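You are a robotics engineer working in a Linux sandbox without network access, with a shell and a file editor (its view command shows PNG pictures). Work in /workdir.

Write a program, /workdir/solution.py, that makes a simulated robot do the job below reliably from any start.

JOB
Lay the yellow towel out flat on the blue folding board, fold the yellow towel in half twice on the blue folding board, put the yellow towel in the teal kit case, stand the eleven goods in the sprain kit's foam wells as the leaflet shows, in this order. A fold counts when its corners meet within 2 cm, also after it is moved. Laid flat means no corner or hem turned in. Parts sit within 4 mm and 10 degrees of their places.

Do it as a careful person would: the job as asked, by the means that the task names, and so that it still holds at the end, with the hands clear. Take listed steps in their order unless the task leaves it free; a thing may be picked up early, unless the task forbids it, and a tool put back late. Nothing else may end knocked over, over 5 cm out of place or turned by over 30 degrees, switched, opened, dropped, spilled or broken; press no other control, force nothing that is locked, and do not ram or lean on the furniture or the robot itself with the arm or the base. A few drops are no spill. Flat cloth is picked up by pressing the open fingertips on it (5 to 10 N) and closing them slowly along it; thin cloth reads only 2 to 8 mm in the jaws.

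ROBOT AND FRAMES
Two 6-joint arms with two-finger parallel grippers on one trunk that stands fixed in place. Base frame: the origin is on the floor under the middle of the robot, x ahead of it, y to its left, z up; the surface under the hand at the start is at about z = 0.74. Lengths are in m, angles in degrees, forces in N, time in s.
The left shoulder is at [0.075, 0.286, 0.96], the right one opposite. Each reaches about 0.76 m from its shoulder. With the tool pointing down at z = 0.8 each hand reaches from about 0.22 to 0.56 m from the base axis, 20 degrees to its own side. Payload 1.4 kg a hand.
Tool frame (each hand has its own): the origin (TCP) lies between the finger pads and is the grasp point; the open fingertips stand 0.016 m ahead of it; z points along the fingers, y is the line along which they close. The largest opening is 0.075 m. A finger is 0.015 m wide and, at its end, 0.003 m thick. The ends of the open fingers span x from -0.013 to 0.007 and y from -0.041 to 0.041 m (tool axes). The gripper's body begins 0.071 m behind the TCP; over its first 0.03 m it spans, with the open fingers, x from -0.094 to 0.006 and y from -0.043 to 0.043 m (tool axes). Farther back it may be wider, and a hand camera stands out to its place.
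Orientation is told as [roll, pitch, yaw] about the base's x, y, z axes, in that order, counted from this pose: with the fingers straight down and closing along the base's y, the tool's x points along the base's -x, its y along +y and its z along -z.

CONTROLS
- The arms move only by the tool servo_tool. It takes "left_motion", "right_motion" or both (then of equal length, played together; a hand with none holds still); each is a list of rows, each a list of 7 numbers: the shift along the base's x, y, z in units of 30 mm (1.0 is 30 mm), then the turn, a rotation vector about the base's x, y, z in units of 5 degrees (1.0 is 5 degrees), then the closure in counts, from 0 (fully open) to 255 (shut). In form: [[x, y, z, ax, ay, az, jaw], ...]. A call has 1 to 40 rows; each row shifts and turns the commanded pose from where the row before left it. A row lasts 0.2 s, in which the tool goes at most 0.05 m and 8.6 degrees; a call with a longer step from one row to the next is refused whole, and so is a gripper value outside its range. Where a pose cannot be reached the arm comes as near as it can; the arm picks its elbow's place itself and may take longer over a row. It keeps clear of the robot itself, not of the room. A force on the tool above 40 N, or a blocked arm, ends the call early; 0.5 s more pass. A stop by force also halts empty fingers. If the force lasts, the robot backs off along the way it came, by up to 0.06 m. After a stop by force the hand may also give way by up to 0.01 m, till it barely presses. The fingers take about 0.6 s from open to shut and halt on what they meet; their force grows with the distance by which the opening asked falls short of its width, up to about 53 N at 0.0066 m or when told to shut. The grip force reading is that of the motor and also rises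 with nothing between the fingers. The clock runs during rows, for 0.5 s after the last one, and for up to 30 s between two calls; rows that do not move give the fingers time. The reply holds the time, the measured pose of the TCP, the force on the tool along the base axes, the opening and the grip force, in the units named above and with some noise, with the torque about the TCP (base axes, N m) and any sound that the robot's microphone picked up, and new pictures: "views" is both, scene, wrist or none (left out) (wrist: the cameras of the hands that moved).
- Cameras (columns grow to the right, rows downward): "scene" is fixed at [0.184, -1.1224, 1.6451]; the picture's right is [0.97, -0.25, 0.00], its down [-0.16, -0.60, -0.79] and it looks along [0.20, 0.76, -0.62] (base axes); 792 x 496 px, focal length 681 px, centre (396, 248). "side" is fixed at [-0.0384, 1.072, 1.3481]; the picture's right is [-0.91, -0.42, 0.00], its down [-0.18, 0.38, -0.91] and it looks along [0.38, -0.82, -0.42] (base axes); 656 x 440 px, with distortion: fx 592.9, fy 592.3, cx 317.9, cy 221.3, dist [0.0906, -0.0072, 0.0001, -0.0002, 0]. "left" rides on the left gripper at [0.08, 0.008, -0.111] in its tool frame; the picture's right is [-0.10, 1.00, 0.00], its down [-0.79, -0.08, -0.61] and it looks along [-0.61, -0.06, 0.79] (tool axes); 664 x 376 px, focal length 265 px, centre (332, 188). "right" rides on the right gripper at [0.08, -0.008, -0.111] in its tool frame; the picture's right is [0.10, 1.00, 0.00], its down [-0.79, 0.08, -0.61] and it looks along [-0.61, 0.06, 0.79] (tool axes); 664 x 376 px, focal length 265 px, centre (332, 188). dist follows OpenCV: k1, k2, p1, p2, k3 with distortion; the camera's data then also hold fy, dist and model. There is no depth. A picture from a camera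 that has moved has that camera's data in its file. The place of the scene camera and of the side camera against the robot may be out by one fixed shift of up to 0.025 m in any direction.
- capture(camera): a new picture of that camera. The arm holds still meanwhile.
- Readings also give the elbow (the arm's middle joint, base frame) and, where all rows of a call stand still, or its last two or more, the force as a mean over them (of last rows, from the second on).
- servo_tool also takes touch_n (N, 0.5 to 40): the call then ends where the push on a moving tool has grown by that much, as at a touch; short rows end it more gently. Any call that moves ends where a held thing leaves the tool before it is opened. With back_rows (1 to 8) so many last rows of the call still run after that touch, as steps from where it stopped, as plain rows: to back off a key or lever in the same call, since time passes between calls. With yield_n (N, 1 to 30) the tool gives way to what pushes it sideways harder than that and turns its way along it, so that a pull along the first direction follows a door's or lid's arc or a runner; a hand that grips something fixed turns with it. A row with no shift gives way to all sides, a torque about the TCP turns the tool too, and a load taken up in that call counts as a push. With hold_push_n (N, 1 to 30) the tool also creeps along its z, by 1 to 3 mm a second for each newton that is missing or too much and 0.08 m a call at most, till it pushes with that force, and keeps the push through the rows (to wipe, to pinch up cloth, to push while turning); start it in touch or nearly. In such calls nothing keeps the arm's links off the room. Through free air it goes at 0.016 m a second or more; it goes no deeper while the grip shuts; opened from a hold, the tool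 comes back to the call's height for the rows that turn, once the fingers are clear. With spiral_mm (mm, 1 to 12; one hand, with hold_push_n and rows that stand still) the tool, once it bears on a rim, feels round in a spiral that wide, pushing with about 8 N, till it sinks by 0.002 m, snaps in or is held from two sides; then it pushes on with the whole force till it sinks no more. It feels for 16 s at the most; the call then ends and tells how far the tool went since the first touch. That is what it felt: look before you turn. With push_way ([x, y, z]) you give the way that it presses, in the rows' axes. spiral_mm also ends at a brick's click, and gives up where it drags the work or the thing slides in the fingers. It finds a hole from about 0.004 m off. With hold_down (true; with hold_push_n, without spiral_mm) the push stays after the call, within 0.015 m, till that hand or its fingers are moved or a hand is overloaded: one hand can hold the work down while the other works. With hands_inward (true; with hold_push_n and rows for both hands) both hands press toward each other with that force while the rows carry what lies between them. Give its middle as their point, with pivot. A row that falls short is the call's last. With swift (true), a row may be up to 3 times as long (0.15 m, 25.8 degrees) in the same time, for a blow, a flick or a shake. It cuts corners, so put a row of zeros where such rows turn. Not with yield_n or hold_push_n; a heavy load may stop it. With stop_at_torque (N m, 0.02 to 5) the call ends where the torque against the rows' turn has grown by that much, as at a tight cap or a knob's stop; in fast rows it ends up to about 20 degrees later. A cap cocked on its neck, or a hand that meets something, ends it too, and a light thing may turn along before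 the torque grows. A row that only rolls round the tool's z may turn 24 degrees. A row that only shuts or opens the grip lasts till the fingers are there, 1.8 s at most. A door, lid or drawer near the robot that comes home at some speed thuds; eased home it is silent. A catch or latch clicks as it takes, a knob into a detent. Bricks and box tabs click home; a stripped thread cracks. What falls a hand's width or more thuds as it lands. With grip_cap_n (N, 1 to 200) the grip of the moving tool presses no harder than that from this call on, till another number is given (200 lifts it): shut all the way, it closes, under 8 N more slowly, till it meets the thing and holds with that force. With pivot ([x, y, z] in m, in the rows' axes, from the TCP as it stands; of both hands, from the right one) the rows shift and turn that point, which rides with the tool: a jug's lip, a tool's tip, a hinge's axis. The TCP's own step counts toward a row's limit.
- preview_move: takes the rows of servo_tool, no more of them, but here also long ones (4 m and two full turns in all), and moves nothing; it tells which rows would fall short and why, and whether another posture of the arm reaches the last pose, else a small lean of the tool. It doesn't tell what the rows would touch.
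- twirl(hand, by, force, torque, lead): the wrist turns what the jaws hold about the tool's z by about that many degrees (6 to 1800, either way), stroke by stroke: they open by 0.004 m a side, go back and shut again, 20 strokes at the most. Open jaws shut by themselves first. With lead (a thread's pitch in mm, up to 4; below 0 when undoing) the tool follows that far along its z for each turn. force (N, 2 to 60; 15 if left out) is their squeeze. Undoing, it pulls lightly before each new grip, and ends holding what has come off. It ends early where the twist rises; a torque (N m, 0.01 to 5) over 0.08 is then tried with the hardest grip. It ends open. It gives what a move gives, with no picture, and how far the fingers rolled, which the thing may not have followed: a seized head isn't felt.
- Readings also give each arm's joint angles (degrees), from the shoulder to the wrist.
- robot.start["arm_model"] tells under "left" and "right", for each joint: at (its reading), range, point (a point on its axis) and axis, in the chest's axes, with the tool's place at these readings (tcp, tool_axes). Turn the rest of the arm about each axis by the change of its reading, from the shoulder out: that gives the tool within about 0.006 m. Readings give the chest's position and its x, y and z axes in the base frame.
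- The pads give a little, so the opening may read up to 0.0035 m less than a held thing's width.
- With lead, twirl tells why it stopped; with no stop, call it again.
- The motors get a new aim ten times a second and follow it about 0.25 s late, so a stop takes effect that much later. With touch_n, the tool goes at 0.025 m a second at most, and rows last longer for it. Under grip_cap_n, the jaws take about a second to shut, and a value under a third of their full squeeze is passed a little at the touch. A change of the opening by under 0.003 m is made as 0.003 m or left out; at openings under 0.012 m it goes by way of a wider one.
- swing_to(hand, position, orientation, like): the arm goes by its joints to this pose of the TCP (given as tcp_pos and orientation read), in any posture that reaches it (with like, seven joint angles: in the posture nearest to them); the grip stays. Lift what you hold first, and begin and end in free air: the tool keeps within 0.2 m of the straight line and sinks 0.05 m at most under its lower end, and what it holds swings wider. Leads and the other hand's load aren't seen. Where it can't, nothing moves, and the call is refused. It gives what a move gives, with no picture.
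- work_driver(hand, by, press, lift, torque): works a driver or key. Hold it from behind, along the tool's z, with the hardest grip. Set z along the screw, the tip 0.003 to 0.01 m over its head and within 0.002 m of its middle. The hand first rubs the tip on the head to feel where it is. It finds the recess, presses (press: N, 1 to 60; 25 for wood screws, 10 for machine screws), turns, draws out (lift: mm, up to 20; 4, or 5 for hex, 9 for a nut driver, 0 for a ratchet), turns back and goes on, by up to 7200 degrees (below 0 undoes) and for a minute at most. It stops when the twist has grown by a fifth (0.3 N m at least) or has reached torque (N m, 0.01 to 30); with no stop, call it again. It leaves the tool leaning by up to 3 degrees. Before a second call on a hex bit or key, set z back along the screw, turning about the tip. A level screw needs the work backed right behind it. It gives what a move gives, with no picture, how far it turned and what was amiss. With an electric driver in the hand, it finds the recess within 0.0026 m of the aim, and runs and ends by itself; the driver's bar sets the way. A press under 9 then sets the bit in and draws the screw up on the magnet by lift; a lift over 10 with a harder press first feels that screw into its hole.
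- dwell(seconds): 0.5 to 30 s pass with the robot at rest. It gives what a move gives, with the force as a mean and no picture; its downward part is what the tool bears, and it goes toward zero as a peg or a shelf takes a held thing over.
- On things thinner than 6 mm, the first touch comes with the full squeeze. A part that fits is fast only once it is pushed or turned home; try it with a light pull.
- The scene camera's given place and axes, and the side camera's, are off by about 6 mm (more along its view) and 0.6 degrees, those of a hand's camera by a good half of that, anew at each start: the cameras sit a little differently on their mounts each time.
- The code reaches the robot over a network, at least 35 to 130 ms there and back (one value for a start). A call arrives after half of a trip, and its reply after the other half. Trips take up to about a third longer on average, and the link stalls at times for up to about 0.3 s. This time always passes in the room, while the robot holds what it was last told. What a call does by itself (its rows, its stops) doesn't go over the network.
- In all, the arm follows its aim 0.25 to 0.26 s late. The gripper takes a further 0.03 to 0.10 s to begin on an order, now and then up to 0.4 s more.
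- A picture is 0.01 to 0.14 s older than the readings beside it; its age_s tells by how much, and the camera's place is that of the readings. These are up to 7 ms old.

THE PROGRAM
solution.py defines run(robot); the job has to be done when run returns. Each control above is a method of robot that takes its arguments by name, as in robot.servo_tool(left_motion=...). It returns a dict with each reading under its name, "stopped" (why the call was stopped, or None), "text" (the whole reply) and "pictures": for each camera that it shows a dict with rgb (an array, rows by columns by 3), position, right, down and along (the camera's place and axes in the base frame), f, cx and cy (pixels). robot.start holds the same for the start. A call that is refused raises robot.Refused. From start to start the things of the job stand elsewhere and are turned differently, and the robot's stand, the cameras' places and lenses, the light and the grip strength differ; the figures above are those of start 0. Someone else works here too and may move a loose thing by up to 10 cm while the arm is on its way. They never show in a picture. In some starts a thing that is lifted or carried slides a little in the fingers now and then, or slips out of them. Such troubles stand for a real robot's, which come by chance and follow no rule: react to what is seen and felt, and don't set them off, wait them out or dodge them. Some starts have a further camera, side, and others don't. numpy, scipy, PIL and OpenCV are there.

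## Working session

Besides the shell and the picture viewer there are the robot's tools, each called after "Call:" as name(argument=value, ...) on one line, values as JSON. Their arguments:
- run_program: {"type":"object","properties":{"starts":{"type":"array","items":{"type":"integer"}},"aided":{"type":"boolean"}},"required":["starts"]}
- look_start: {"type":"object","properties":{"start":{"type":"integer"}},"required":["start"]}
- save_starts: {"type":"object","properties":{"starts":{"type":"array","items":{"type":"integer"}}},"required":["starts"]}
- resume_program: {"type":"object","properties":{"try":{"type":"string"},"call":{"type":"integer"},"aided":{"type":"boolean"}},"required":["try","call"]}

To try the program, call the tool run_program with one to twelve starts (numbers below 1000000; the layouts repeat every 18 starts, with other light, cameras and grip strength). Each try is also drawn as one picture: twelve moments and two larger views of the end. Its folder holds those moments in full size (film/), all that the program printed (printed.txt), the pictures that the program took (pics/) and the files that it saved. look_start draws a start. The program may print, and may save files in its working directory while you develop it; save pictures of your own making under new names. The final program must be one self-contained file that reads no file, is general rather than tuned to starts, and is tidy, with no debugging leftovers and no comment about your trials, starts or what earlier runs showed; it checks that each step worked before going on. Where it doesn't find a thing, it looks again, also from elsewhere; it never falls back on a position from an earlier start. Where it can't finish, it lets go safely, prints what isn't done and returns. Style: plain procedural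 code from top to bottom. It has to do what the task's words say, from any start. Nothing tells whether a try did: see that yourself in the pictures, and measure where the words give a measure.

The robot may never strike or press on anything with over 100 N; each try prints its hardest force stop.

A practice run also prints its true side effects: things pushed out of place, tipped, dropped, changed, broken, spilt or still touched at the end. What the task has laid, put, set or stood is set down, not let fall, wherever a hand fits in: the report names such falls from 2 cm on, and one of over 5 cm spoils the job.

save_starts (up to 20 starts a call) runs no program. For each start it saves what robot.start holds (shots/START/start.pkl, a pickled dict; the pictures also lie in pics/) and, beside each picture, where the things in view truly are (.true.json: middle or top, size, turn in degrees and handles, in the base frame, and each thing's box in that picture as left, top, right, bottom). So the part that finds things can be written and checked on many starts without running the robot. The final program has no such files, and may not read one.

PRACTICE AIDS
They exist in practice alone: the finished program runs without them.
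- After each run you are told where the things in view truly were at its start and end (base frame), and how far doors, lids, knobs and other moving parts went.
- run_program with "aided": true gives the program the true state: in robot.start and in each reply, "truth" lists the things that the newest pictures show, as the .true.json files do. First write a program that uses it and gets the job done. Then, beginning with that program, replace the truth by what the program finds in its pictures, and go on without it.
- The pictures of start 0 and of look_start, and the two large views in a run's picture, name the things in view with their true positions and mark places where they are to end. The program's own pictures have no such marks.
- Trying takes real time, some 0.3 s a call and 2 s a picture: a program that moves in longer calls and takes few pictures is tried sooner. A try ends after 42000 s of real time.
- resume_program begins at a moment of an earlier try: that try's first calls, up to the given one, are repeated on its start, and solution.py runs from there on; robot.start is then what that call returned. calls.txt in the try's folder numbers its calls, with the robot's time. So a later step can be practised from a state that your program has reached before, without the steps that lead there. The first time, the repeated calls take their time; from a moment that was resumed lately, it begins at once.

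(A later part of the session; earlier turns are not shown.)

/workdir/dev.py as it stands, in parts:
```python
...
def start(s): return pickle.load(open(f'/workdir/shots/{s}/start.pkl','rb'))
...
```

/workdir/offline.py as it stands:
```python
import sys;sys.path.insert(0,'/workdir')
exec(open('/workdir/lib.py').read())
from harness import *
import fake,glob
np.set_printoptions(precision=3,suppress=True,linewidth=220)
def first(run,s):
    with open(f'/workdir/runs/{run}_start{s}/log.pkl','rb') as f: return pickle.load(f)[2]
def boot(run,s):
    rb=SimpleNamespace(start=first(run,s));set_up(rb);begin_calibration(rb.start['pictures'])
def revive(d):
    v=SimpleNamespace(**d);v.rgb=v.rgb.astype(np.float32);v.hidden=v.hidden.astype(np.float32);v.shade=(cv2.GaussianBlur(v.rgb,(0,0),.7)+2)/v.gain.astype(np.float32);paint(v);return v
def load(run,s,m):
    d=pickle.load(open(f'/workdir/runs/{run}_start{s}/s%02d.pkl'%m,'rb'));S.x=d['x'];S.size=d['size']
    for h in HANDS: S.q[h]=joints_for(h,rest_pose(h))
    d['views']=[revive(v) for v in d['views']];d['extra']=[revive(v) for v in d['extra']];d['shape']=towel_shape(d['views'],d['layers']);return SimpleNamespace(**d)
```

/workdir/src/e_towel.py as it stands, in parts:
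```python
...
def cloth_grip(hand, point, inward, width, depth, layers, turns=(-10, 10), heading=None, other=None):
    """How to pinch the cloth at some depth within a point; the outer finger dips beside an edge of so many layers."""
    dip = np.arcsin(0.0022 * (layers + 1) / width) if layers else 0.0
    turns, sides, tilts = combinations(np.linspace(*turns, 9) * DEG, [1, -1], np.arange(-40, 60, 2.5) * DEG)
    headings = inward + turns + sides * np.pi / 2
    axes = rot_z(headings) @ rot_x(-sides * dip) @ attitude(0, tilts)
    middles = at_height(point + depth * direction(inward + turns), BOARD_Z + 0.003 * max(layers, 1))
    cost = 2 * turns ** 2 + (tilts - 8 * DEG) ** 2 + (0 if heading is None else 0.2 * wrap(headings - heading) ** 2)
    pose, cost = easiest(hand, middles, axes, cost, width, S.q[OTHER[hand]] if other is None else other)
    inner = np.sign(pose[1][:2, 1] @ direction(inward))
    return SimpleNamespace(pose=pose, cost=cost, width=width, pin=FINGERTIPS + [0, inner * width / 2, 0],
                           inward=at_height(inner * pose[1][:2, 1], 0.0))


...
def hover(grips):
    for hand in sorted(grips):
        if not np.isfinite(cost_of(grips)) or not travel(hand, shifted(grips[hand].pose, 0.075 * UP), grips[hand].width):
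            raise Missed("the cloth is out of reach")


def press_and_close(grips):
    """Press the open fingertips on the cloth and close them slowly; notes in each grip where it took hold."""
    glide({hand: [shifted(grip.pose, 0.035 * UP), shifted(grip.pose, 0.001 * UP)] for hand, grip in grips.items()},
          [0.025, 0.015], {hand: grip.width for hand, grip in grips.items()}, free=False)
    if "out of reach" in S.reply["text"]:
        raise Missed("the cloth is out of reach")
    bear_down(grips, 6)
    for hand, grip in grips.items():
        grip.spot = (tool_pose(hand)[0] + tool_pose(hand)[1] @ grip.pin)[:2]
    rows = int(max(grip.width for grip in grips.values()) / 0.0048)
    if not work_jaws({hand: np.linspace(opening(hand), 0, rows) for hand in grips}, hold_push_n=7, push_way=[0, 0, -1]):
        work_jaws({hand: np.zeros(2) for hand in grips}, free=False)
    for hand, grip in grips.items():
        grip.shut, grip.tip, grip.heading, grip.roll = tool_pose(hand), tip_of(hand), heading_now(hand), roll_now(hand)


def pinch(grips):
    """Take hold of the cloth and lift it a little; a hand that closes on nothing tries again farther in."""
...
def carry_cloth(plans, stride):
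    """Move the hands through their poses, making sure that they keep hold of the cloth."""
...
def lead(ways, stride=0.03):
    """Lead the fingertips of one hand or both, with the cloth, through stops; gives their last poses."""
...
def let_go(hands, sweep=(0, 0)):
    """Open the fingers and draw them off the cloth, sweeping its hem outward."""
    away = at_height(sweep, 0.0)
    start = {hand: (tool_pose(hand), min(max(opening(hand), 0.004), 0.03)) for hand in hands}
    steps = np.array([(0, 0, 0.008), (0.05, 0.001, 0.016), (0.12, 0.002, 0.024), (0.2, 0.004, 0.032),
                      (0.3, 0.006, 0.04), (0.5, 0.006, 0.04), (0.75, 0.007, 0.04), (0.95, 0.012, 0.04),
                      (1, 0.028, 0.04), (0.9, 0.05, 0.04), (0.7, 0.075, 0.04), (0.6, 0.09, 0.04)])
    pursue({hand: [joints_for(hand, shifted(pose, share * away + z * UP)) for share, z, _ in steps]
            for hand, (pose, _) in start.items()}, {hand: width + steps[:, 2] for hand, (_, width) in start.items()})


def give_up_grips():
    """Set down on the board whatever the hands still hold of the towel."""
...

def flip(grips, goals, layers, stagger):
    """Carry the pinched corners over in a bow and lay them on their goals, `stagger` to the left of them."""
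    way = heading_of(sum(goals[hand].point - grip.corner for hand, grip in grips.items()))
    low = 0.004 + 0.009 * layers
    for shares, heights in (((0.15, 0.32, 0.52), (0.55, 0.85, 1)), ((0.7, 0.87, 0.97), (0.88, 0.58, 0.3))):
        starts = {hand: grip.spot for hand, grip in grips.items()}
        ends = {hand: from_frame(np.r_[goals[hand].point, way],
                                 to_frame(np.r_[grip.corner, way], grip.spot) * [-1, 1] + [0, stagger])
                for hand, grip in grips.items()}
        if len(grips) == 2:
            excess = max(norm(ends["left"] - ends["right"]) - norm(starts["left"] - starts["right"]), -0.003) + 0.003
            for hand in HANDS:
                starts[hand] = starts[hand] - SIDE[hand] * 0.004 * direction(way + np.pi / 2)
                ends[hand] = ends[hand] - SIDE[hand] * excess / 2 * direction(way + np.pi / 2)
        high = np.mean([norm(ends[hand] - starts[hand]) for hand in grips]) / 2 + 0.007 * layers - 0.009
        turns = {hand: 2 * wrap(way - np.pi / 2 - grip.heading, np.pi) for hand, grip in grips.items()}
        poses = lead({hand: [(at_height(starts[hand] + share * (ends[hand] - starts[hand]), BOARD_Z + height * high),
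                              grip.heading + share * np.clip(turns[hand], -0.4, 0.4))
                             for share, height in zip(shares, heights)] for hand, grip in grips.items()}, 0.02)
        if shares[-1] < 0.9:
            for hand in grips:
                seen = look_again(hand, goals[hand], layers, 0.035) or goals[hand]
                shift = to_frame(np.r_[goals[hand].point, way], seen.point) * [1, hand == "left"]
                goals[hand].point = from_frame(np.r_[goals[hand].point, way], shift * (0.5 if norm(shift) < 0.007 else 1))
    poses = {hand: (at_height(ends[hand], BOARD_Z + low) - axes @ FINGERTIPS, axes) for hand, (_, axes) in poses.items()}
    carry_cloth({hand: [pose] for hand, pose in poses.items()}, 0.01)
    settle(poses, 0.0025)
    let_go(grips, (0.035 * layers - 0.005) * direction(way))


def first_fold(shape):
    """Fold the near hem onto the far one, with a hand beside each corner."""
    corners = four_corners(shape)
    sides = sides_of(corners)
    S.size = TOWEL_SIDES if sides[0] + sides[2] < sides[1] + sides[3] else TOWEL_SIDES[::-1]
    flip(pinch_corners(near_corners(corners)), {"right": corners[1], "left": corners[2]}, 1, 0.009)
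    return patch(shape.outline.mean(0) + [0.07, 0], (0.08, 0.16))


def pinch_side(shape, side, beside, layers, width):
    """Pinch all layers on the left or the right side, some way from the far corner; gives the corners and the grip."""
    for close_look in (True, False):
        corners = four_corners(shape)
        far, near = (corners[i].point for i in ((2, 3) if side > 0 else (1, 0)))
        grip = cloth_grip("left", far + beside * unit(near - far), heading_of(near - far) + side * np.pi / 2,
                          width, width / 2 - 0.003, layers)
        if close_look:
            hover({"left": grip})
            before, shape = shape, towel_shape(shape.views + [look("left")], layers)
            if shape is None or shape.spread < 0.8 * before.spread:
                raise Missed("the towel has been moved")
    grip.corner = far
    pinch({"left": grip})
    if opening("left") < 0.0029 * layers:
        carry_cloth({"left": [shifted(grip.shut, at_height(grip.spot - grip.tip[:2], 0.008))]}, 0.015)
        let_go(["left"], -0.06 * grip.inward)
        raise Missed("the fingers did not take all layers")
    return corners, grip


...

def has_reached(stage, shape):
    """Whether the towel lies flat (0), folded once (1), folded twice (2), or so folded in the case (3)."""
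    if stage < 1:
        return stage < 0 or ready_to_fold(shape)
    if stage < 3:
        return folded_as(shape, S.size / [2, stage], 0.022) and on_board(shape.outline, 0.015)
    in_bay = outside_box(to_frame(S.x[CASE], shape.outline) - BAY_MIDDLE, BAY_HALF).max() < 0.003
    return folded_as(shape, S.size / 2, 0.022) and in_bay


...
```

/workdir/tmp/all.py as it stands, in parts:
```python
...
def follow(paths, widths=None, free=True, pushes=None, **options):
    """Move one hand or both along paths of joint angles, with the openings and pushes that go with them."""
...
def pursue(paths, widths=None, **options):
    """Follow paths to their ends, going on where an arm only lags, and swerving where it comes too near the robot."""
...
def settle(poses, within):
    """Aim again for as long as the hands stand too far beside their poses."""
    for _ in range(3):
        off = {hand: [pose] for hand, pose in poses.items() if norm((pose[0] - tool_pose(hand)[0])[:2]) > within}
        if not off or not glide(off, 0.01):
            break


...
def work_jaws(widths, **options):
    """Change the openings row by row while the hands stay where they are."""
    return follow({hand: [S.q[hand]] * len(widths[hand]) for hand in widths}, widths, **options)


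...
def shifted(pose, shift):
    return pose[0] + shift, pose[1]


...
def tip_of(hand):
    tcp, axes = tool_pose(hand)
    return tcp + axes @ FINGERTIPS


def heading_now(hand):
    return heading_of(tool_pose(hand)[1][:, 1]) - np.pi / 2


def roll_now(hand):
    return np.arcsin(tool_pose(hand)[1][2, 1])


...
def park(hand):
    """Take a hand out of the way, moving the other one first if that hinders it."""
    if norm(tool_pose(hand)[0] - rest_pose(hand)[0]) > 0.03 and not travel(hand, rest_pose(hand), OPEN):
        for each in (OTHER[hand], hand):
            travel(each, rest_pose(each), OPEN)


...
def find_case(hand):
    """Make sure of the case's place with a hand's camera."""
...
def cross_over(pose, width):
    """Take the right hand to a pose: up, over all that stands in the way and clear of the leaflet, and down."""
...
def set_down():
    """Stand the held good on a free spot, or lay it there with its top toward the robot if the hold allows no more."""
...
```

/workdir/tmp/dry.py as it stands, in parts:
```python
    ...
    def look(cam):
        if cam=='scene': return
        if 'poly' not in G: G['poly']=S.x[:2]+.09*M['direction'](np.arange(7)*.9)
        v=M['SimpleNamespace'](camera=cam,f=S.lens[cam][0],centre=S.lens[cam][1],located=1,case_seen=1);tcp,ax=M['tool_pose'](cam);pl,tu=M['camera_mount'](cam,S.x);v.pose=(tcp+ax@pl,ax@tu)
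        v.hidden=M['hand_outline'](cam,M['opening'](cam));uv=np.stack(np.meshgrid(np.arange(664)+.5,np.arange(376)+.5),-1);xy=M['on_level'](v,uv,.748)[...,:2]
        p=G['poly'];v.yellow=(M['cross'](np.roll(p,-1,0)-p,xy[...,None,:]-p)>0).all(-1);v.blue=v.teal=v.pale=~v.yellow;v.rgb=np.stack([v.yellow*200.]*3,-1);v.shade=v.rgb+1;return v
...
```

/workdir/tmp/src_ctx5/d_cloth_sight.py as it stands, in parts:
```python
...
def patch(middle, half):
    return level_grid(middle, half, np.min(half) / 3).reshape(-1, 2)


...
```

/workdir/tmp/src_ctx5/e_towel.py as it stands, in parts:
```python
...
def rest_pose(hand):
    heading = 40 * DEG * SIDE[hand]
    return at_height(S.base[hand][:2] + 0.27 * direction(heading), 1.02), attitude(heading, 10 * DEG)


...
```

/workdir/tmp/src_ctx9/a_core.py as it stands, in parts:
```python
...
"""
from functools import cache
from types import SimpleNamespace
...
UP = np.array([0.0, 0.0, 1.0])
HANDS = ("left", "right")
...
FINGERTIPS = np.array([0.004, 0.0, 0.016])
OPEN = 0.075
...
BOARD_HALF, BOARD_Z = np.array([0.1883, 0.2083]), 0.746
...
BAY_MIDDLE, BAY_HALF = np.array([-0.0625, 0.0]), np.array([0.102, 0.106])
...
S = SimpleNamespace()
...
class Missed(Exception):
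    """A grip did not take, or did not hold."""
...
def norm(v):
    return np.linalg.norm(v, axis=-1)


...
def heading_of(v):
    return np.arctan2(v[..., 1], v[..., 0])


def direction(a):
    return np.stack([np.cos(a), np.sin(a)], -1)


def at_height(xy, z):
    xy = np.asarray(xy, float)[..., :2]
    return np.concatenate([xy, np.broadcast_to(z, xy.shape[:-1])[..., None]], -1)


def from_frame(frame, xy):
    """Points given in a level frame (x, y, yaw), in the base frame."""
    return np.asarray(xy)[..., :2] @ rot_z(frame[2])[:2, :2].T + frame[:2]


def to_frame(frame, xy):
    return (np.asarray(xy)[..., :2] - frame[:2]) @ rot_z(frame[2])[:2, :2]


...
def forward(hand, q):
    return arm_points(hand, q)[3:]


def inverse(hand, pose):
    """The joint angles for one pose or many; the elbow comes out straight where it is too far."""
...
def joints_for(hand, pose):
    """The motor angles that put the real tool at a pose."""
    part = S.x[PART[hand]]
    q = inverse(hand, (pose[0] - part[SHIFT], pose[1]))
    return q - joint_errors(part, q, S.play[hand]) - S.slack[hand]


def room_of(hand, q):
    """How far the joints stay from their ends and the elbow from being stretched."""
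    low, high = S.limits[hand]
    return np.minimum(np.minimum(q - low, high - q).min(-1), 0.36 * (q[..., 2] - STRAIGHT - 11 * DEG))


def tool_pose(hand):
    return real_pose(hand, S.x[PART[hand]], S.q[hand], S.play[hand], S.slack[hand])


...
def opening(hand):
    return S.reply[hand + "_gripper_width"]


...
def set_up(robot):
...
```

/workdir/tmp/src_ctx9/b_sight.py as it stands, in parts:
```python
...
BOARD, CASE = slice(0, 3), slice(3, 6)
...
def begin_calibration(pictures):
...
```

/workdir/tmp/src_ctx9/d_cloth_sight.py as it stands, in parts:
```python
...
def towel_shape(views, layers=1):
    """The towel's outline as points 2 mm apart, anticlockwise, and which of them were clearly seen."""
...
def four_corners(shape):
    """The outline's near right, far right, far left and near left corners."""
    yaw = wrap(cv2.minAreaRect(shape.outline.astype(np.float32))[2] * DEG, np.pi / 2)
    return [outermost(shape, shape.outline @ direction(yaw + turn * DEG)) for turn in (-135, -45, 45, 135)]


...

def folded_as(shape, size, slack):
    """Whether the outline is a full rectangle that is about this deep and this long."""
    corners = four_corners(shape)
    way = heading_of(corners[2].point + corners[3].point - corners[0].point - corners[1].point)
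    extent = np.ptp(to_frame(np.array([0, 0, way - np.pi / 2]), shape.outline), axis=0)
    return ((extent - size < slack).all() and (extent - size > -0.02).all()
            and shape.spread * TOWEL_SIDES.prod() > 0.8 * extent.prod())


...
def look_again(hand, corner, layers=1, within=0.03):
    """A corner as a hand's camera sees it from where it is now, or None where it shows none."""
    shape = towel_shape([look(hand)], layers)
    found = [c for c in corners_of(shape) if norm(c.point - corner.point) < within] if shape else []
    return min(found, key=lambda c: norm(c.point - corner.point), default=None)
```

View /workdir/tmp/a.png

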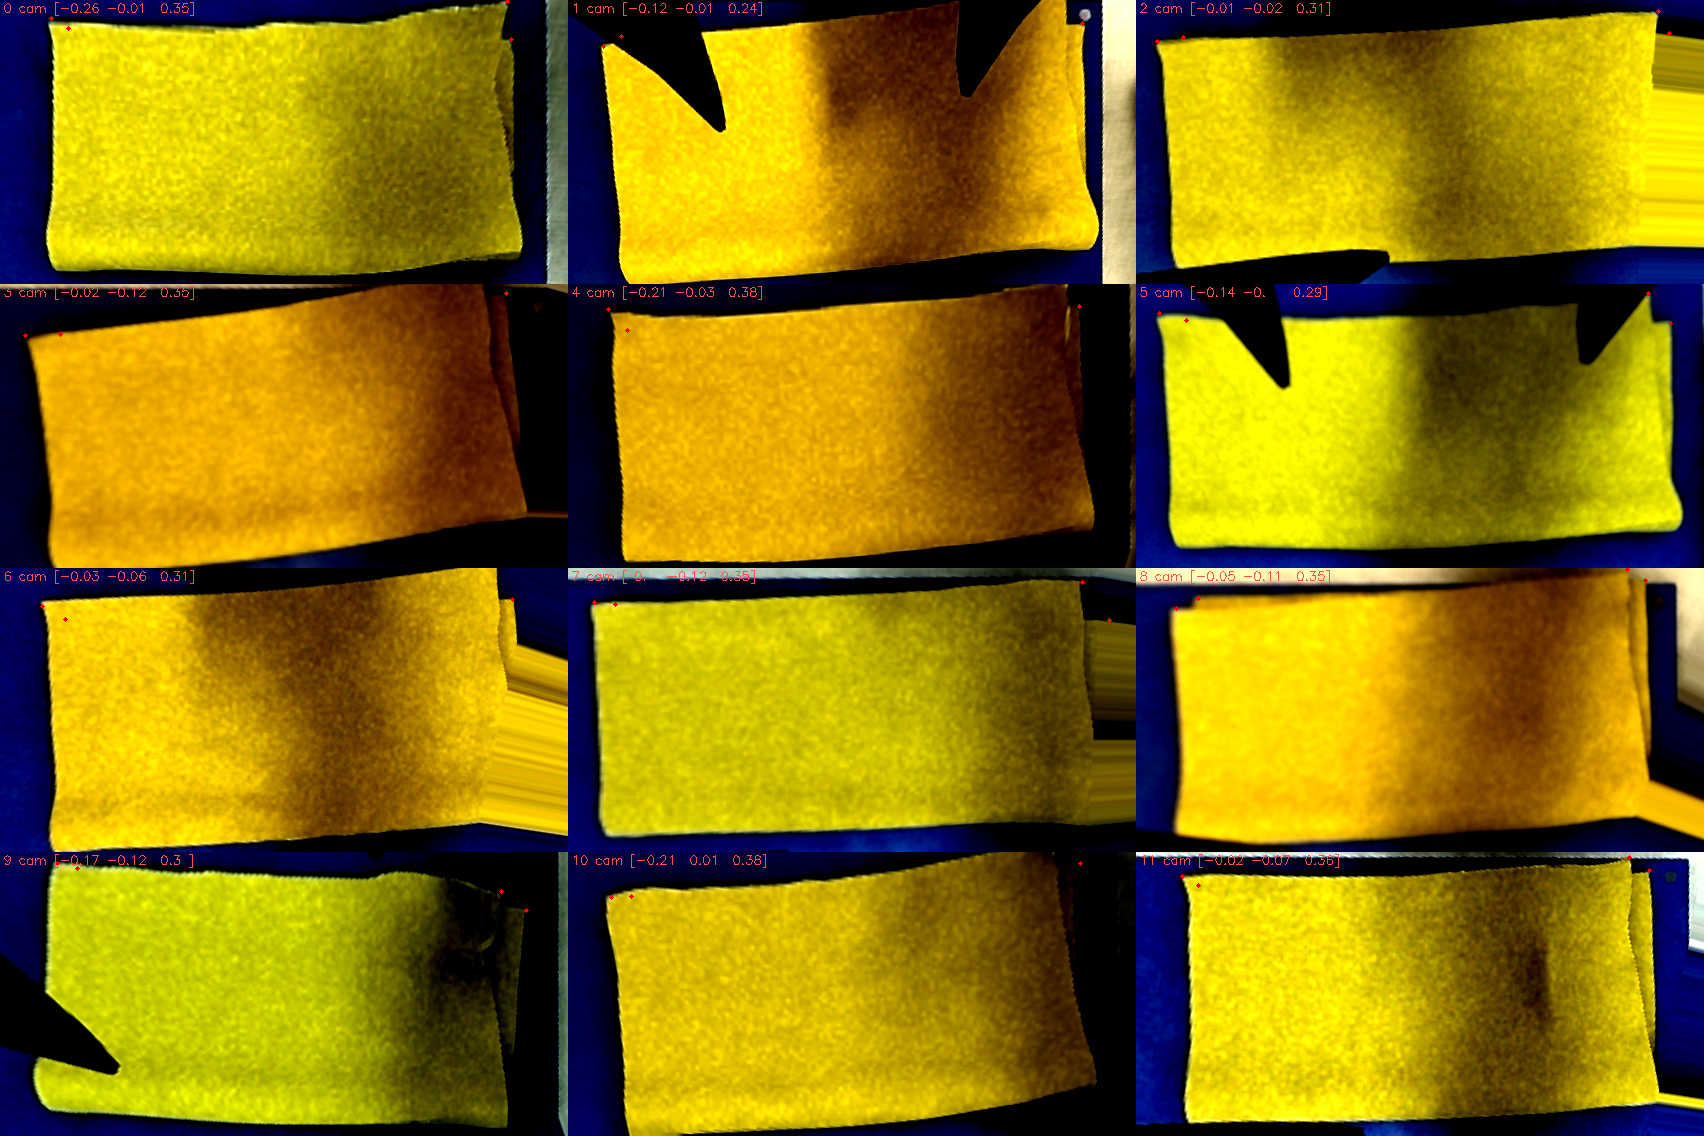

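```bash
cd /workdir; grep -n "pushes" src/*.py | head -20; for s in 0 1 2 3 4 5 6 7 8 9 10 11; do echo -n "$s: "; grep -A3 "^V2" runs/024_start$s/dev.txt | grep -o "pin [TF][a-z]*\|tip-spot.*\|close l [0-9.]* t[0-9]*" | tr '\n' ' '; echo; done; sed -n 1,60p runs/024_start8/dev.txt | cut -c1-330
```

```text
src/c_move.py:61:def follow(paths, widths=None, free=True, pushes=None, **options):
src/c_move.py:62:    """Move one hand or both along paths of joint angles, with the openings and pushes that go with them."""
src/c_move.py:66:        rows[hand], runs[hand] = rows_for(hand, path, width, pushes[hand] if pushes else np.zeros(3))
src/c_move.py:75:        elif free and not pushes:
0: pin False close l 13.7 t16 tip-spot [  2. -21.] pin True close l 12.7 t13 tip-spot [  3. -15.] pin False close l 10.8 t13 tip-spot [ -1. -23.] 
1: pin True close l 12.5 t13 tip-spot [  0. -11.] 
2: pin True close l 9.9 t13 tip-spot [ -0. -11.] 
3: pin False close l 13.8 t13 tip-spot [  4. -25.] 
4: pin True close l 14.4 t13 tip-spot [  1. -12.] 
5: pin True close l 10.7 t13 tip-spot [ 2. -9.] 
6: pin False close l 12.4 t13 tip-spot [  1. -23.] 
7: pin True close l 13.7 t13 tip-spot [ -2. -10.] pin True close l 14.8 t13 tip-spot [  1. -10.] 
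8: pin True close l 13.9 t13 tip-spot [ -0. -11.] 
9: pin False close l 11.8 t13 tip-spot [ -2. -25.] 
10: pin True close l 11.8 t13 tip-spot [  2. -11.] pin True close l 13.4 t13 tip-spot [  4. -13.] 
11: pin True close l 13.0 t13 tip-spot [ -0. -14.] 

[L1 m1 c5 t8 r0 sp0.34/0.34 v11]
close l 7.7 t7
held l 7.2 d[66 77]

[tail m2 c16 t40 r9 sp0.31/0.39 v1]
close r 4.8 t25
held r 2.4 d[19 43]

[apex m3 c30 t74 r20 sp0.52/0.57 v11]
close l 3.8 t8
held l 3.6 d[15 76]

[L1 m4 c47 t117 r28 sp1.00/0.98 v11]
snapshot 47
close r 5.0 t9 l 6.2 t6
held r 4.8 d[ 12 250] l 2.4 d[ 21 240]
flip 1 [('r', array([255.,  62.]), array([28.,  8.]), array([542.,  59.])), ('l', array([248., 333.]), array([ 24., -21.]), array([542., 330.]))]
end [('r', array([506.,  82., 763.]), array([532.,  59.])), ('l', array([509., 321., 760.]), array([532., 336.]))] [[500, 76, 25], [544, 60, 3], [533, 334, 3], [507, 336, 21]]

[L2 m5 c68 t169 r35 sp0.50/0.52 v11] [ 12 281] [[545, 72, 18], [544, 60, 3], [533, 333, 3], [524, 340, 12]] [0.153 0.286]
snapshot 70
close l 7.7 t12
held l 7.2 d[58 60]
flip 2 [('l', array([544.,  63.]), array([-62.,  48.]), array([524., 342.]))]
end [('l', array([472., 271., 769.]), array([526., 329.]))] [[534, 260, 36], [527, 244, 27], [536, 321, 3], [526, 327, 11]]

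[L4 m6 c87 t204 r41 sp0.25/0.27 v11] [ 7 12] [[531, 326, 18], [529, 317, 25], [536, 321, 3], [526, 327, 9]] [0.145 0.141]
snapshot 89
TRY 0
V2 pin True
close l 13.9 t13
held l 13.2 d[107 113]
lift [[531, 320, 16], [531, 312, 24], [536, 314, 3], [526, 320, 8]] tip-spot [ -0. -11.]
rim [[349, 94, 14], [349, 86, 22], [353, 86, 3], [344, 94, 8]]
in [[348, -18, 14], [351, -30, 22], [348, -20, 1], [342, -18, 7]]

[bay m10 c109 t247 r49 sp0.24/0.25 v11] [ 6 14] [[348, -18, 14], [351, -29, 22], [348, -20, 1], [342, -18, 7]] [0.136 0.148]
snapshot 111
TRY 1
V1
close l 12.2 t13
held l 11.5 d[31 36]
MISSED the fingers did not take all layers  [] [0.0518, 0.0749]

[bay m11 c124 t272 r53 sp0.24/0.25 v11] [ 8 19] [[348, -17, 20], [352, -33, 29], [342, -22, 1], [340, -18, 8]] [0.135 0.152]
snapshot 126
TRY 2
V1
close l 10.8 t13
held l 10.6 d[30 31]
MISSED the fingers did not take all layers  [] [0.0509, 0.0749]

[bay m12 c139 t297 r56 sp0.24/0.25 v11] [ 7 23] [[345, -13, 20], [351, -31, 26], [334, -16, 1], [338, -14, 11]] [0.149 0.139]
snapshot 141
TRY 3
V1
close l 11.0 t13
held l 10.6 d[28 32]
MISSED the fingers did not take all layers  [] [0.0504, 0.0749]
```

```bash
cd /workdir; cat > tmp/v2.py <<'E'
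import re,glob,numpy as np,sys
for s in range(12):
    L=open(f'runs/024_start{s}/dev.txt').read().split('\n')
    i=[k for k,l in enumerate(L) if l.startswith('[L4')][0]
    out=[];order=None
    for l in L[i:]:
        m=re.search(r'\[\[.*?\]\]',l)
        if m:
            C=np.array(eval(m[0]))
            if order is None: order=np.argsort(C[:,2])
            C=C[order];out.append(l.split()[0].strip('[')+' '+' '.join('%d,%d'%tuple(c[:2]-C[0,:2]) for c in C[1:]))
            if l.startswith('[bay'): break
    print(s,[l for l in L[i:] if l.startswith('V2')][0][3:],' | '.join(out))
E
python tmp/v2.py; python tmp/v1.py 024 L4 views 0 1 2 3 4 5 6 7 8 9 10 11
```

```text
0 pin False L4 -7,6 -19,15 -21,3 | lift -8,6 -20,15 -22,3 | rim -8,5 -20,16 -21,4 | in -8,1 -18,10 -19,0 | bay -7,1 -16,11 -15,1
1 pin True L4 -6,10 -24,4 -7,14 | lift -6,12 -23,7 -7,17 | rim -6,13 -22,10 -7,19 | in 0,-1 -13,-7 0,3 | bay 1,-1 -9,-6 1,4
2 pin True L4 -2,7 -2,16 -11,8 | lift -2,7 -3,18 -10,6 | rim -1,6 0,18 -7,8 | in -4,-3 -2,11 -8,0 | bay -4,-3 -1,12 -8,1
3 pin False L4 -1,8 -6,15 -19,4 | lift -1,9 -6,16 -20,4 | rim 0,9 -3,17 -17,9 | in 0,-2 -2,3 -15,-7 | bay 0,-2 -2,3 -13,-7
4 pin True L4 3,7 6,14 -3,1 | lift 3,7 5,14 0,1 | rim 4,6 7,14 2,3 | in 5,2 8,8 4,-2 | bay 6,2 9,9 8,-4
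5 pin True L4 -7,6 -11,19 -25,9 | lift -7,5 -11,19 -25,9 | rim -7,2 -9,17 -22,10 | in -6,-11 -7,7 -17,-3
6 pin False L4 8,9 -10,-2 9,12 | lift 7,9 -8,-4 8,10 | rim 8,-13 -9,-23 9,-11 | in 7,-28 -3,-45 11,-31 | bay 8,-28 -1,-45 13,-31
7 pin True L4 0,7 4,15 -24,10 | lift -1,7 4,17 -21,12 | rim 0,7 4,18 -19,14 | in -3,0 2,13 -18,3 | bay -3,0 2,13 -18,4
8 pin True L4 -10,6 -5,5 -7,-4 | lift -10,6 -5,6 -5,-2 | rim -9,8 -4,8 -4,0 | in -6,2 0,2 3,-10 | bay -6,2 0,2 3,-9
9 pin False L4 -3,5 7,-2 -17,-55 | lift -5,6 7,-1 -12,-55 | rim -10,2 3,-5 -6,-44 | in -18,-10 -1,-20 -11,-26 | bay -18,-10 0,-19 -7,-26
10 pin True L4 2,14 -5,10 -4,6 | lift 2,17 -4,11 -1,10 | rim 5,16 -2,11 2,12 | in 6,11 -3,7 6,3 | bay 6,11 -3,6 6,3
11 pin True L4 4,1 8,3 8,-11 | lift 5,1 8,2 6,-12 | rim 4,2 8,3 4,-10 | in 3,0 8,-2 7,-17 | bay 3,0 8,-1 7,-16
```

View /workdir/tmp/a.png

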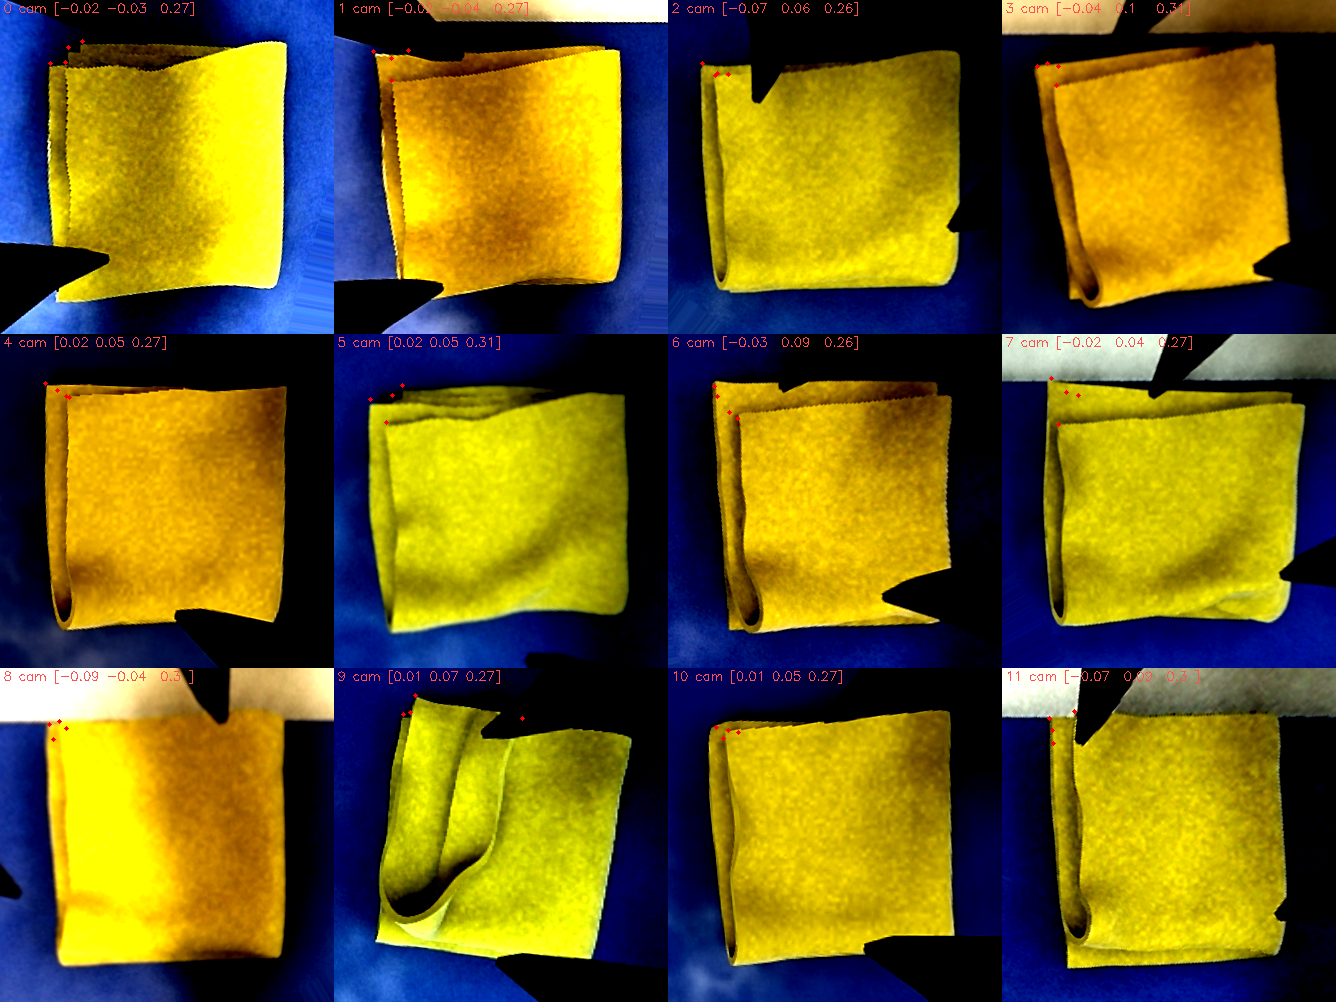

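```bash
cd /workdir; python tmp/v1.py 024 L4 extra 0 1 2 3 4 5 6 7 8 9 10 11; python - <<'E'
import re
for s in range(12):
    L=open(f'/workdir/runs/024_start{s}/dev.txt').read().split('\n')
    i=[k for k,l in enumerate(L) if l.startswith('flip 1')][0]
    print(s,L[i-2],'|',L[i-1])
E
```

```text
0 close r 5.3 t9 l 4.0 t8 | held r 5.1 d[ 16 249] l 3.2 d[ 18 254]
1 close r 6.1 t9 l 2.6 t6 | held r 6.1 d[ 16 253] l 2.2 d[ 19 247]
2 close r 4.0 t18 l 3.7 t9 | held r 3.7 d[ 21 239] l 3.7 d[ 16 242]
3 close r 3.9 t16 l 6.5 t9 | held r 3.9 d[ 18 249] l 3.4 d[ 15 251]
4 close r 3.6 t9 l 4.9 t6 | held r 3.6 d[ 14 252] l 2.6 d[ 18 250]
5 close r 5.5 t9 l 3.4 t8 | held r 5.2 d[ 11 244] l 3.4 d[ 15 244]
6 close r 4.2 t9 l 4.4 t8 | held r 4.2 d[ 16 255] l 4.4 d[ 19 253]
7 close r 3.2 t20 l 3.2 t9 | held r 2.9 d[ 18 235] l 3.2 d[ 26 242]
8 close r 5.0 t9 l 6.2 t6 | held r 4.8 d[ 12 250] l 2.4 d[ 21 240]
9 close r 4.5 t14 l 3.4 t6 | held r 4.2 d[  8 245] l 3.4 d[ 23 242]
10 close r 4.0 t18 l 2.5 t9 | held r 3.7 d[  9 256] l 2.5 d[ 23 247]
11 close r 5.6 t9 l 3.6 t9 | held r 5.6 d[ 16 247] l 3.6 d[ 14 246]
```

View /workdir/tmp/a.png

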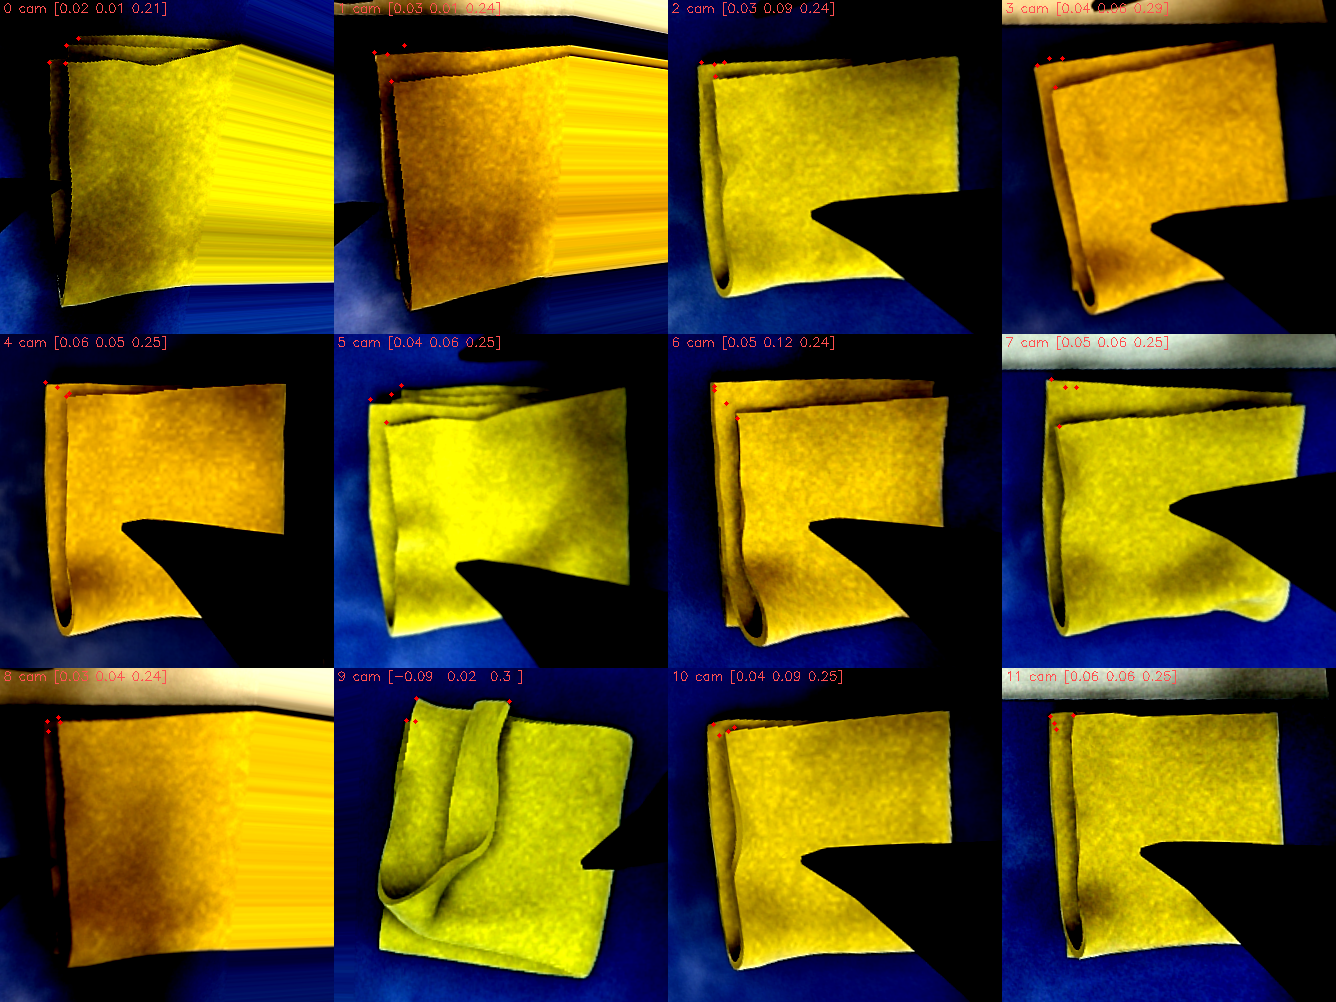

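```bash
cd /workdir; cp -r src tmp/src_ctx10; python - <<'E'
import re
p='src/e_towel.py';s=open(p).read()
def rep(a,b):
    global s
    assert s.count(a)==1,(s.count(a),a);s=s.replace(a,b)
rep("dip = np.arcsin(0.0022 * (layers + 1) / width) if layers else 0.0","dip = np.arcsin((0.001 + 0.0025 * layers) / width) if layers else 0.0")
rep("""    return SimpleNamespace(pose=pose, cost=cost, width=width, pin=FINGERTIPS + [0, inner * width / 2, 0],
                           inward=at_height(inner * pose[1][:2, 1], 0.0))""",
"""    return SimpleNamespace(pose=pose, cost=cost, width=width, layers=layers, pin=FINGERTIPS + [0, inner * width / 2, 0],
                           inward=at_height(inner * pose[1][:2, 1], 0.0))""")
rep('''    """Press the open fingertips on the cloth and close them slowly; notes in each grip where it took hold."""
''','''    """Press the open fingertips on the cloth and close them slowly; notes in each grip where it took hold.

    At an edge the hand moves inward as it closes, so that the inner finger pins the cloth where it lies.
    """
''')
rep("""    for hand, grip in grips.items():
        grip.spot = (tool_pose(hand)[0] + tool_pose(hand)[1] @ grip.pin)[:2]
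    rows = int(max(grip.width for grip in grips.values()) / 0.0048)
    if not work_jaws({hand: np.linspace(opening(hand), 0, rows) for hand in grips}, hold_push_n=7, push_way=[0, 0, -1]):
""","""    paths, widths, pushes = {}, {}, {}
    for hand, grip in grips.items():
        grip.spot = (tool_pose(hand)[0] + tool_pose(hand)[1] @ grip.pin)[:2]
        widths[hand] = np.linspace(opening(hand), 0, int(grip.width / 0.0048))
        slides = (opening(hand) - np.maximum(widths[hand] - 0.003, 0.0035 * grip.layers)) / 2 * (grip.layers > 0)
        paths[hand] = S.q[hand] + np.outer(slides, turns_for(hand, grip.inward))
        pushes[hand] = 1.5 * grip.inward - 6 * UP
    if not follow(paths, widths, pushes=pushes, hold_push_n=7, push_way=[0, 0, -1]):
""")
rep("""    pursue({hand: [joints_for(hand, shifted(pose, share * away + z * UP)) for share, z, _ in steps]
            for hand, (pose, _) in start.items()}, {hand: width + steps[:, 2] for hand, (_, width) in start.items()})
""","""    paths = {hand: [joints_for(hand, shifted(tool_pose(hand), share * away + (z + slant * width / 2) * UP))
                    for share, z, width in steps]
             for hand in hands for slant in [max(abs(np.sin(roll_now(hand))) - 0.1, 0)]}
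    pursue(paths, {hand: np.clip(opening(hand), 0.004, 0.03) + steps[:, 2] for hand in hands})
""")
rep("""    start = {hand: (tool_pose(hand), min(max(opening(hand), 0.004), 0.03)) for hand in hands}
""","")
rep('''def flip(grips, goals, layers, stagger):
    """Carry the pinched corners over in a bow and lay them on their goals, `stagger` to the left of them."""''',
'''def flip(grips, goals, layers, offset):
    """Carry the pinched corners over in a bow and lay them on their goals, with an offset onward and to the left."""''')
rep("* [-1, 1] + [0, stagger])","* [-1, 1] + offset)")
rep("settle(poses, 0.0025)","settle(poses, 0.002)")
rep('"left": corners[2]}, 1, 0.009)','"left": corners[2]}, 1, (0.001, 0.008))')
a=s.index("def pinch_side(");b=s.index("def has_reached(")
s=s[:a]+'''def pinch_right_side(shape, beside, layers, width):
    """Pinch all layers on the right side, some way from the far corner; gives the towel's shape and the grip."""
    for close_look in (True, False):
        far = np.r_[outer_corner(shape, 1).point, long_way(shape)]
        local = to_frame(far, shape.outline)
        edge = from_frame(far, (local[np.abs(local[:, 1] - beside) < 0.012, 0].min(initial=0.02), beside))
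        grip = cloth_grip("left", edge, far[2], width, width / 2 - 0.001 - 0.001 * layers, layers)
        if close_look:
            hover({"left": grip})
            before, shape = shape, towel_shape(shape.views + [look("left")], layers)
            if shape is None or shape.spread < 0.8 * before.spread:
                raise Missed("the towel has been moved")
    grip.corner = far[:2]
    pinch({"left": grip})
    if opening("left") < 0.0058:
        carry_cloth({"left": [shifted(grip.shut, at_height(grip.spot - grip.tip[:2], 0.008))]}, 0.015)
        let_go(["left"], -0.06 * grip.inward)
        raise Missed("the fingers did not take all layers")
    return shape, grip


def second_fold(shape):
    """Fold the strip's right end onto its left end."""
    shape, grip = pinch_right_side(shape, 0.052, 2, 0.052)
    flip({"left": grip}, {"left": outer_corner(shape, 2)}, 2, (-0.003, 0))
    return patch(shape.outline.mean(0) + [0, 0.07], 0.085)


def put_in_case(shape):
    """Take the folded towel by the middle of its crease and draw it over the rim into the case's bay."""
    find_case("right")
    park("right")
    shape, grip = pinch_right_side(shape, S.size[0] / 4, 4, 0.058)
    lying = np.r_[shape.outline.mean(0), long_way(shape) - np.pi / 2]
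    spot = to_frame(lying, grip.spot) - [0, 0.012]
    for stops in ([(0.2, 0.045)], [(0.13, 0.06), (0.07, 0.055), (0.02, 0.04), (0, 0.028)]):
        look("scene")
        bay = np.r_[from_frame(S.x[CASE], BAY_MIDDLE), S.x[CASE][2]]
        lead({"left": [(at_height(from_frame(bay, spot + [0, back]), BOARD_Z + z), grip.heading + bay[2] - lying[2])
                       for back, z in stops]}, 0.017)
    let_go(["left"], -0.015 * direction(bay[2] + np.pi / 2))
    return patch(bay[:2], 0.1)


'''+s[b:]
rep("grip.shut, grip.tip, grip.heading, grip.roll = tool_pose(hand), tip_of(hand), heading_now(hand), roll_now(hand)","grip.shut, grip.tip, grip.heading = tool_pose(hand), tip_of(hand), heading_now(hand)")
open(p,'w').write(s)

p='src/d_cloth_sight.py';s=open(p).read()
rep('''def folded_as(shape, size, slack):
    """Whether the outline is a full rectangle that is about this deep and this long."""
    corners = four_corners(shape)
    way = heading_of(corners[2].point + corners[3].point - corners[0].point - corners[1].point)
    extent = np.ptp(to_frame(np.array([0, 0, way - np.pi / 2]), shape.outline), axis=0)
''','''def long_way(shape):
    """The heading from the middle of the towel's right side to that of its left side."""
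    corners = four_corners(shape)
    return heading_of(corners[2].point + corners[3].point - corners[0].point - corners[1].point)


def squared(shape, point, axis):
    """The corner near a point where the outermost hems of several layers would meet, given the heading of one."""
    frame = np.r_[point, axis]
    local = to_frame(frame, shape.outline[norm(shape.outline - point) < 0.025])
    return SimpleNamespace(point=from_frame(frame, local.max(0)), axis=axis)


def outer_corner(shape, index):
    """One of the four corners of a folded towel, taken round all its layers."""
    return squared(shape, four_corners(shape)[index].point, long_way(shape) + (index + 1) * np.pi / 2 + np.pi / 2 * 0)


def folded_as(shape, size, slack):
    """Whether the outline is a full rectangle that is about this deep and this long."""
    extent = np.ptp(to_frame(np.array([0, 0, long_way(shape) - np.pi / 2]), shape.outline), axis=0)
''')
s=s.replace(" + np.pi / 2 * 0","")
rep("""    return min(found, key=lambda c: norm(c.point - corner.point), default=None)
""","""    seen = min(found, key=lambda c: norm(c.point - corner.point), default=None)
    return squared(shape, seen.point, corner.axis) if seen and layers > 1 else seen
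""")
open(p,'w').write(s)

p='src/a_core.py';s=open(p).read()
rep('''def room_of(hand, q):''','''def turns_for(hand, shift):
    """How the joints turn for each metre that the tool shifts along a vector."""
    tcp, axes = forward(hand, S.q[hand])
    return (inverse(hand, (tcp + 0.01 * shift, axes)) - S.q[hand]) / 0.01


def room_of(hand, q):''')
open(p,'w').write(s)
E
cat > src/h_run.py <<'E'


# ----------------------------------------------------------------------------------------------- the job

def clear_hands():
    """Set down whatever is still held, and take both hands out of the way."""
    if S.held:
        with suppress(Missed):
            set_down()
    else:
        give_up_grips()
    if S.goods:
        cross_over(rest_pose("right"), OPEN)
    for hand in HANDS:
        park(hand)


def run(robot):
    set_up(robot)
    undone = ["folding the towel and putting it in the case", "standing the goods in their wells"]
    try:
        begin_calibration(robot.start["pictures"])
        for step in (pack_towel, stand_goods):
            step()
            undone.pop(0)
    except (Stuck, robot.Refused) as trouble:
        print(f"Not done: {' and '.join(undone)} ({trouble}).")
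    clear_hands()
E
sed -i 's/^from functools import cache/from contextlib import suppress\nfrom functools import cache/' src/a_core.py
sed -n '/^def rough_place/,/^def begin_cal/p' src/b_sight.py; cat tmp/dry.py | head -70
```

```text
def rough_place(views, half, top, colour, yaws):
    """Slide the outline of the board or the case over the colours seen on the table."""
    step = 0.01
    grid = level_grid((0.5, 0), (0.6, 0.9), step)
    own, bare, dark = np.zeros((3,) + grid.shape[:2], np.float32)
    for view in views:
        uv = project(view, at_height(grid, top))
        own += sample(getattr(view, colour), uv) * in_sight(view, uv)
        bare += sample(view.pale, uv) * in_sight(view, uv)
        dark += sample((view.light < 0.5) & ~view.blue & ~view.teal & ~view.yellow, uv) * in_sight(view, uv)
        bare += sample(view.blue & (colour != "blue"), uv) * in_sight(view, uv)
    best = (-np.inf,)
    for yaw in yaws:
        local = to_frame(np.array([0, 0, yaw]), level_grid((0, 0), 0.32, step))
        distance = outside_box(local, half)
        inside, around = distance < 0, (distance >= 0) & (distance < 0.04)
        foam = inside & (local[..., 0] > BAY_MIDDLE[0] + BAY_HALF[0]) & (colour == "teal")
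        score = cv2.filter2D(own, -1, (inside - 0.7 * foam - around).astype(np.float32))
        score += cv2.filter2D(bare, -1, (0.3 * around - inside).astype(np.float32))
        score += cv2.filter2D(dark, -1, 0.4 * foam.astype(np.float32))
        cell = np.unravel_index(score.argmax(), score.shape)
        best = max(best, (score[cell], *grid[cell], yaw))
    if best[0] < 100:
        raise Stuck("the board or the case is not to be seen")
    return np.array(best[1:])


def begin_calibration(pictures):
import sys,os,numpy as np,cv2,time;sys.path.insert(0,'/workdir')
import fake
for s in map(int,sys.argv[1:]):
    os.makedirs(f'/workdir/tmp/runs/000_start{s}',exist_ok=True);os.chdir(f'/workdir/tmp/runs/000_start{s}')
    M={'__name__':'m'};exec(compile(open('/workdir/solution.py').read(),'solution.py','exec'),M);S=M['S'];G={'n':0};A=np.array;M['TOWEL_TIME']=700
    def look(cam):
        if cam=='scene': return
        if 'poly' not in G: G['poly']=S.x[:2]+.09*M['direction'](np.arange(7)*.9)
        v=M['SimpleNamespace'](camera=cam,f=S.lens[cam][0],centre=S.lens[cam][1],located=1,case_seen=1);tcp,ax=M['tool_pose'](cam);pl,tu=M['camera_mount'](cam,S.x);v.pose=(tcp+ax@pl,ax@tu)
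        v.hidden=M['hand_outline'](cam,M['opening'](cam));uv=np.stack(np.meshgrid(np.arange(664)+.5,np.arange(376)+.5),-1);xy=M['on_level'](v,uv,.748)[...,:2]
        p=G['poly'];v.yellow=(M['cross'](np.roll(p,-1,0)-p,xy[...,None,:]-p)>0).all(-1);v.blue=v.teal=v.pale=~v.yellow;v.rgb=np.stack([v.yellow*200.]*3,-1);v.shade=v.rgb+1;return v
    M['look']=look;lay=M['lay_out']
    def lay_out(ends,hd,way,length,*a,**k):
        r=lay(ends,hd,way,length,*a,**k)
        if len(ends)==1: e=ends['left'];G['poly']=e+A([[0,0],[-.06,-.29],[0,-.35],[.06,-.29]])
        elif way>1: r_,l=ends['right'],ends['left'];G['poly']=A([r_,r_+[.17,.17],l])
        else:
            G['n']+=1;r_=ends['right'];w,d=(.27,.3) if s%2 else (.3,.27);G['poly']=r_+[.031,-.017]+A([[-d,0],[0,0],[0,w],[-d,w]])
            if G['n']==1: p=G['poly'];G['poly']=A([p[0],p[1]-[.05,0],p[1]+[0,.05],p[2],p[3]])
        return r
    M['lay_out']=lay_out
    def wrapf(name,f):
        old=M[name]
        def new(sh):
            fake.THICK[0]=.014;r=old(sh);G['poly']=f(G['poly'].copy());return r
        M[name]=new
    def f1(p): p[[0,3]]=(p[[0,3]]+p[[1,2]])/2;return p
    def f2(p): p[[0,1]]=(p[[0,1]]+p[[3,2]])/2;return p
    def f3(p): return p-p.mean(0)+M['from_frame'](S.x[M['CASE']],M['BAY_MIDDLE'])
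    wrapf('first_fold',f1);wrapf('second_fold',f2);M['watch']=lambda *a:0
    for nm,ff in (('drag',f3),('carry_hem',lambda p:p-p.mean(0)+S.x[:2]+[.01,.03])):
        def mk(old,ff):
            def new(*a): r=old(*a);G['poly']=ff(G['poly'].copy());return r
            return new
        if nm in M: M[nm]=mk(M[nm],ff)
    if 'drag' not in M: wrapf('put_in_case',f3)
    M['true_towel']=lambda:{'own_corners':np.zeros((4,3)).tolist(),'lies_open':0}
    t0=time.time();M['run'](fake.Fake(s));t=open('dev.txt').read();print(s,round(S.reply['clock']),round(time.time()-t0),' '.join(l.split()[0] if l.startswith('[') else l[:90] if not l.startswith('close') else ''.join(l.split()[3::3]) for l in t.split('\n') if l.startswith(('[','MISSED','DONE','close'))),t[-500:] if 'Error' in t else '')
```

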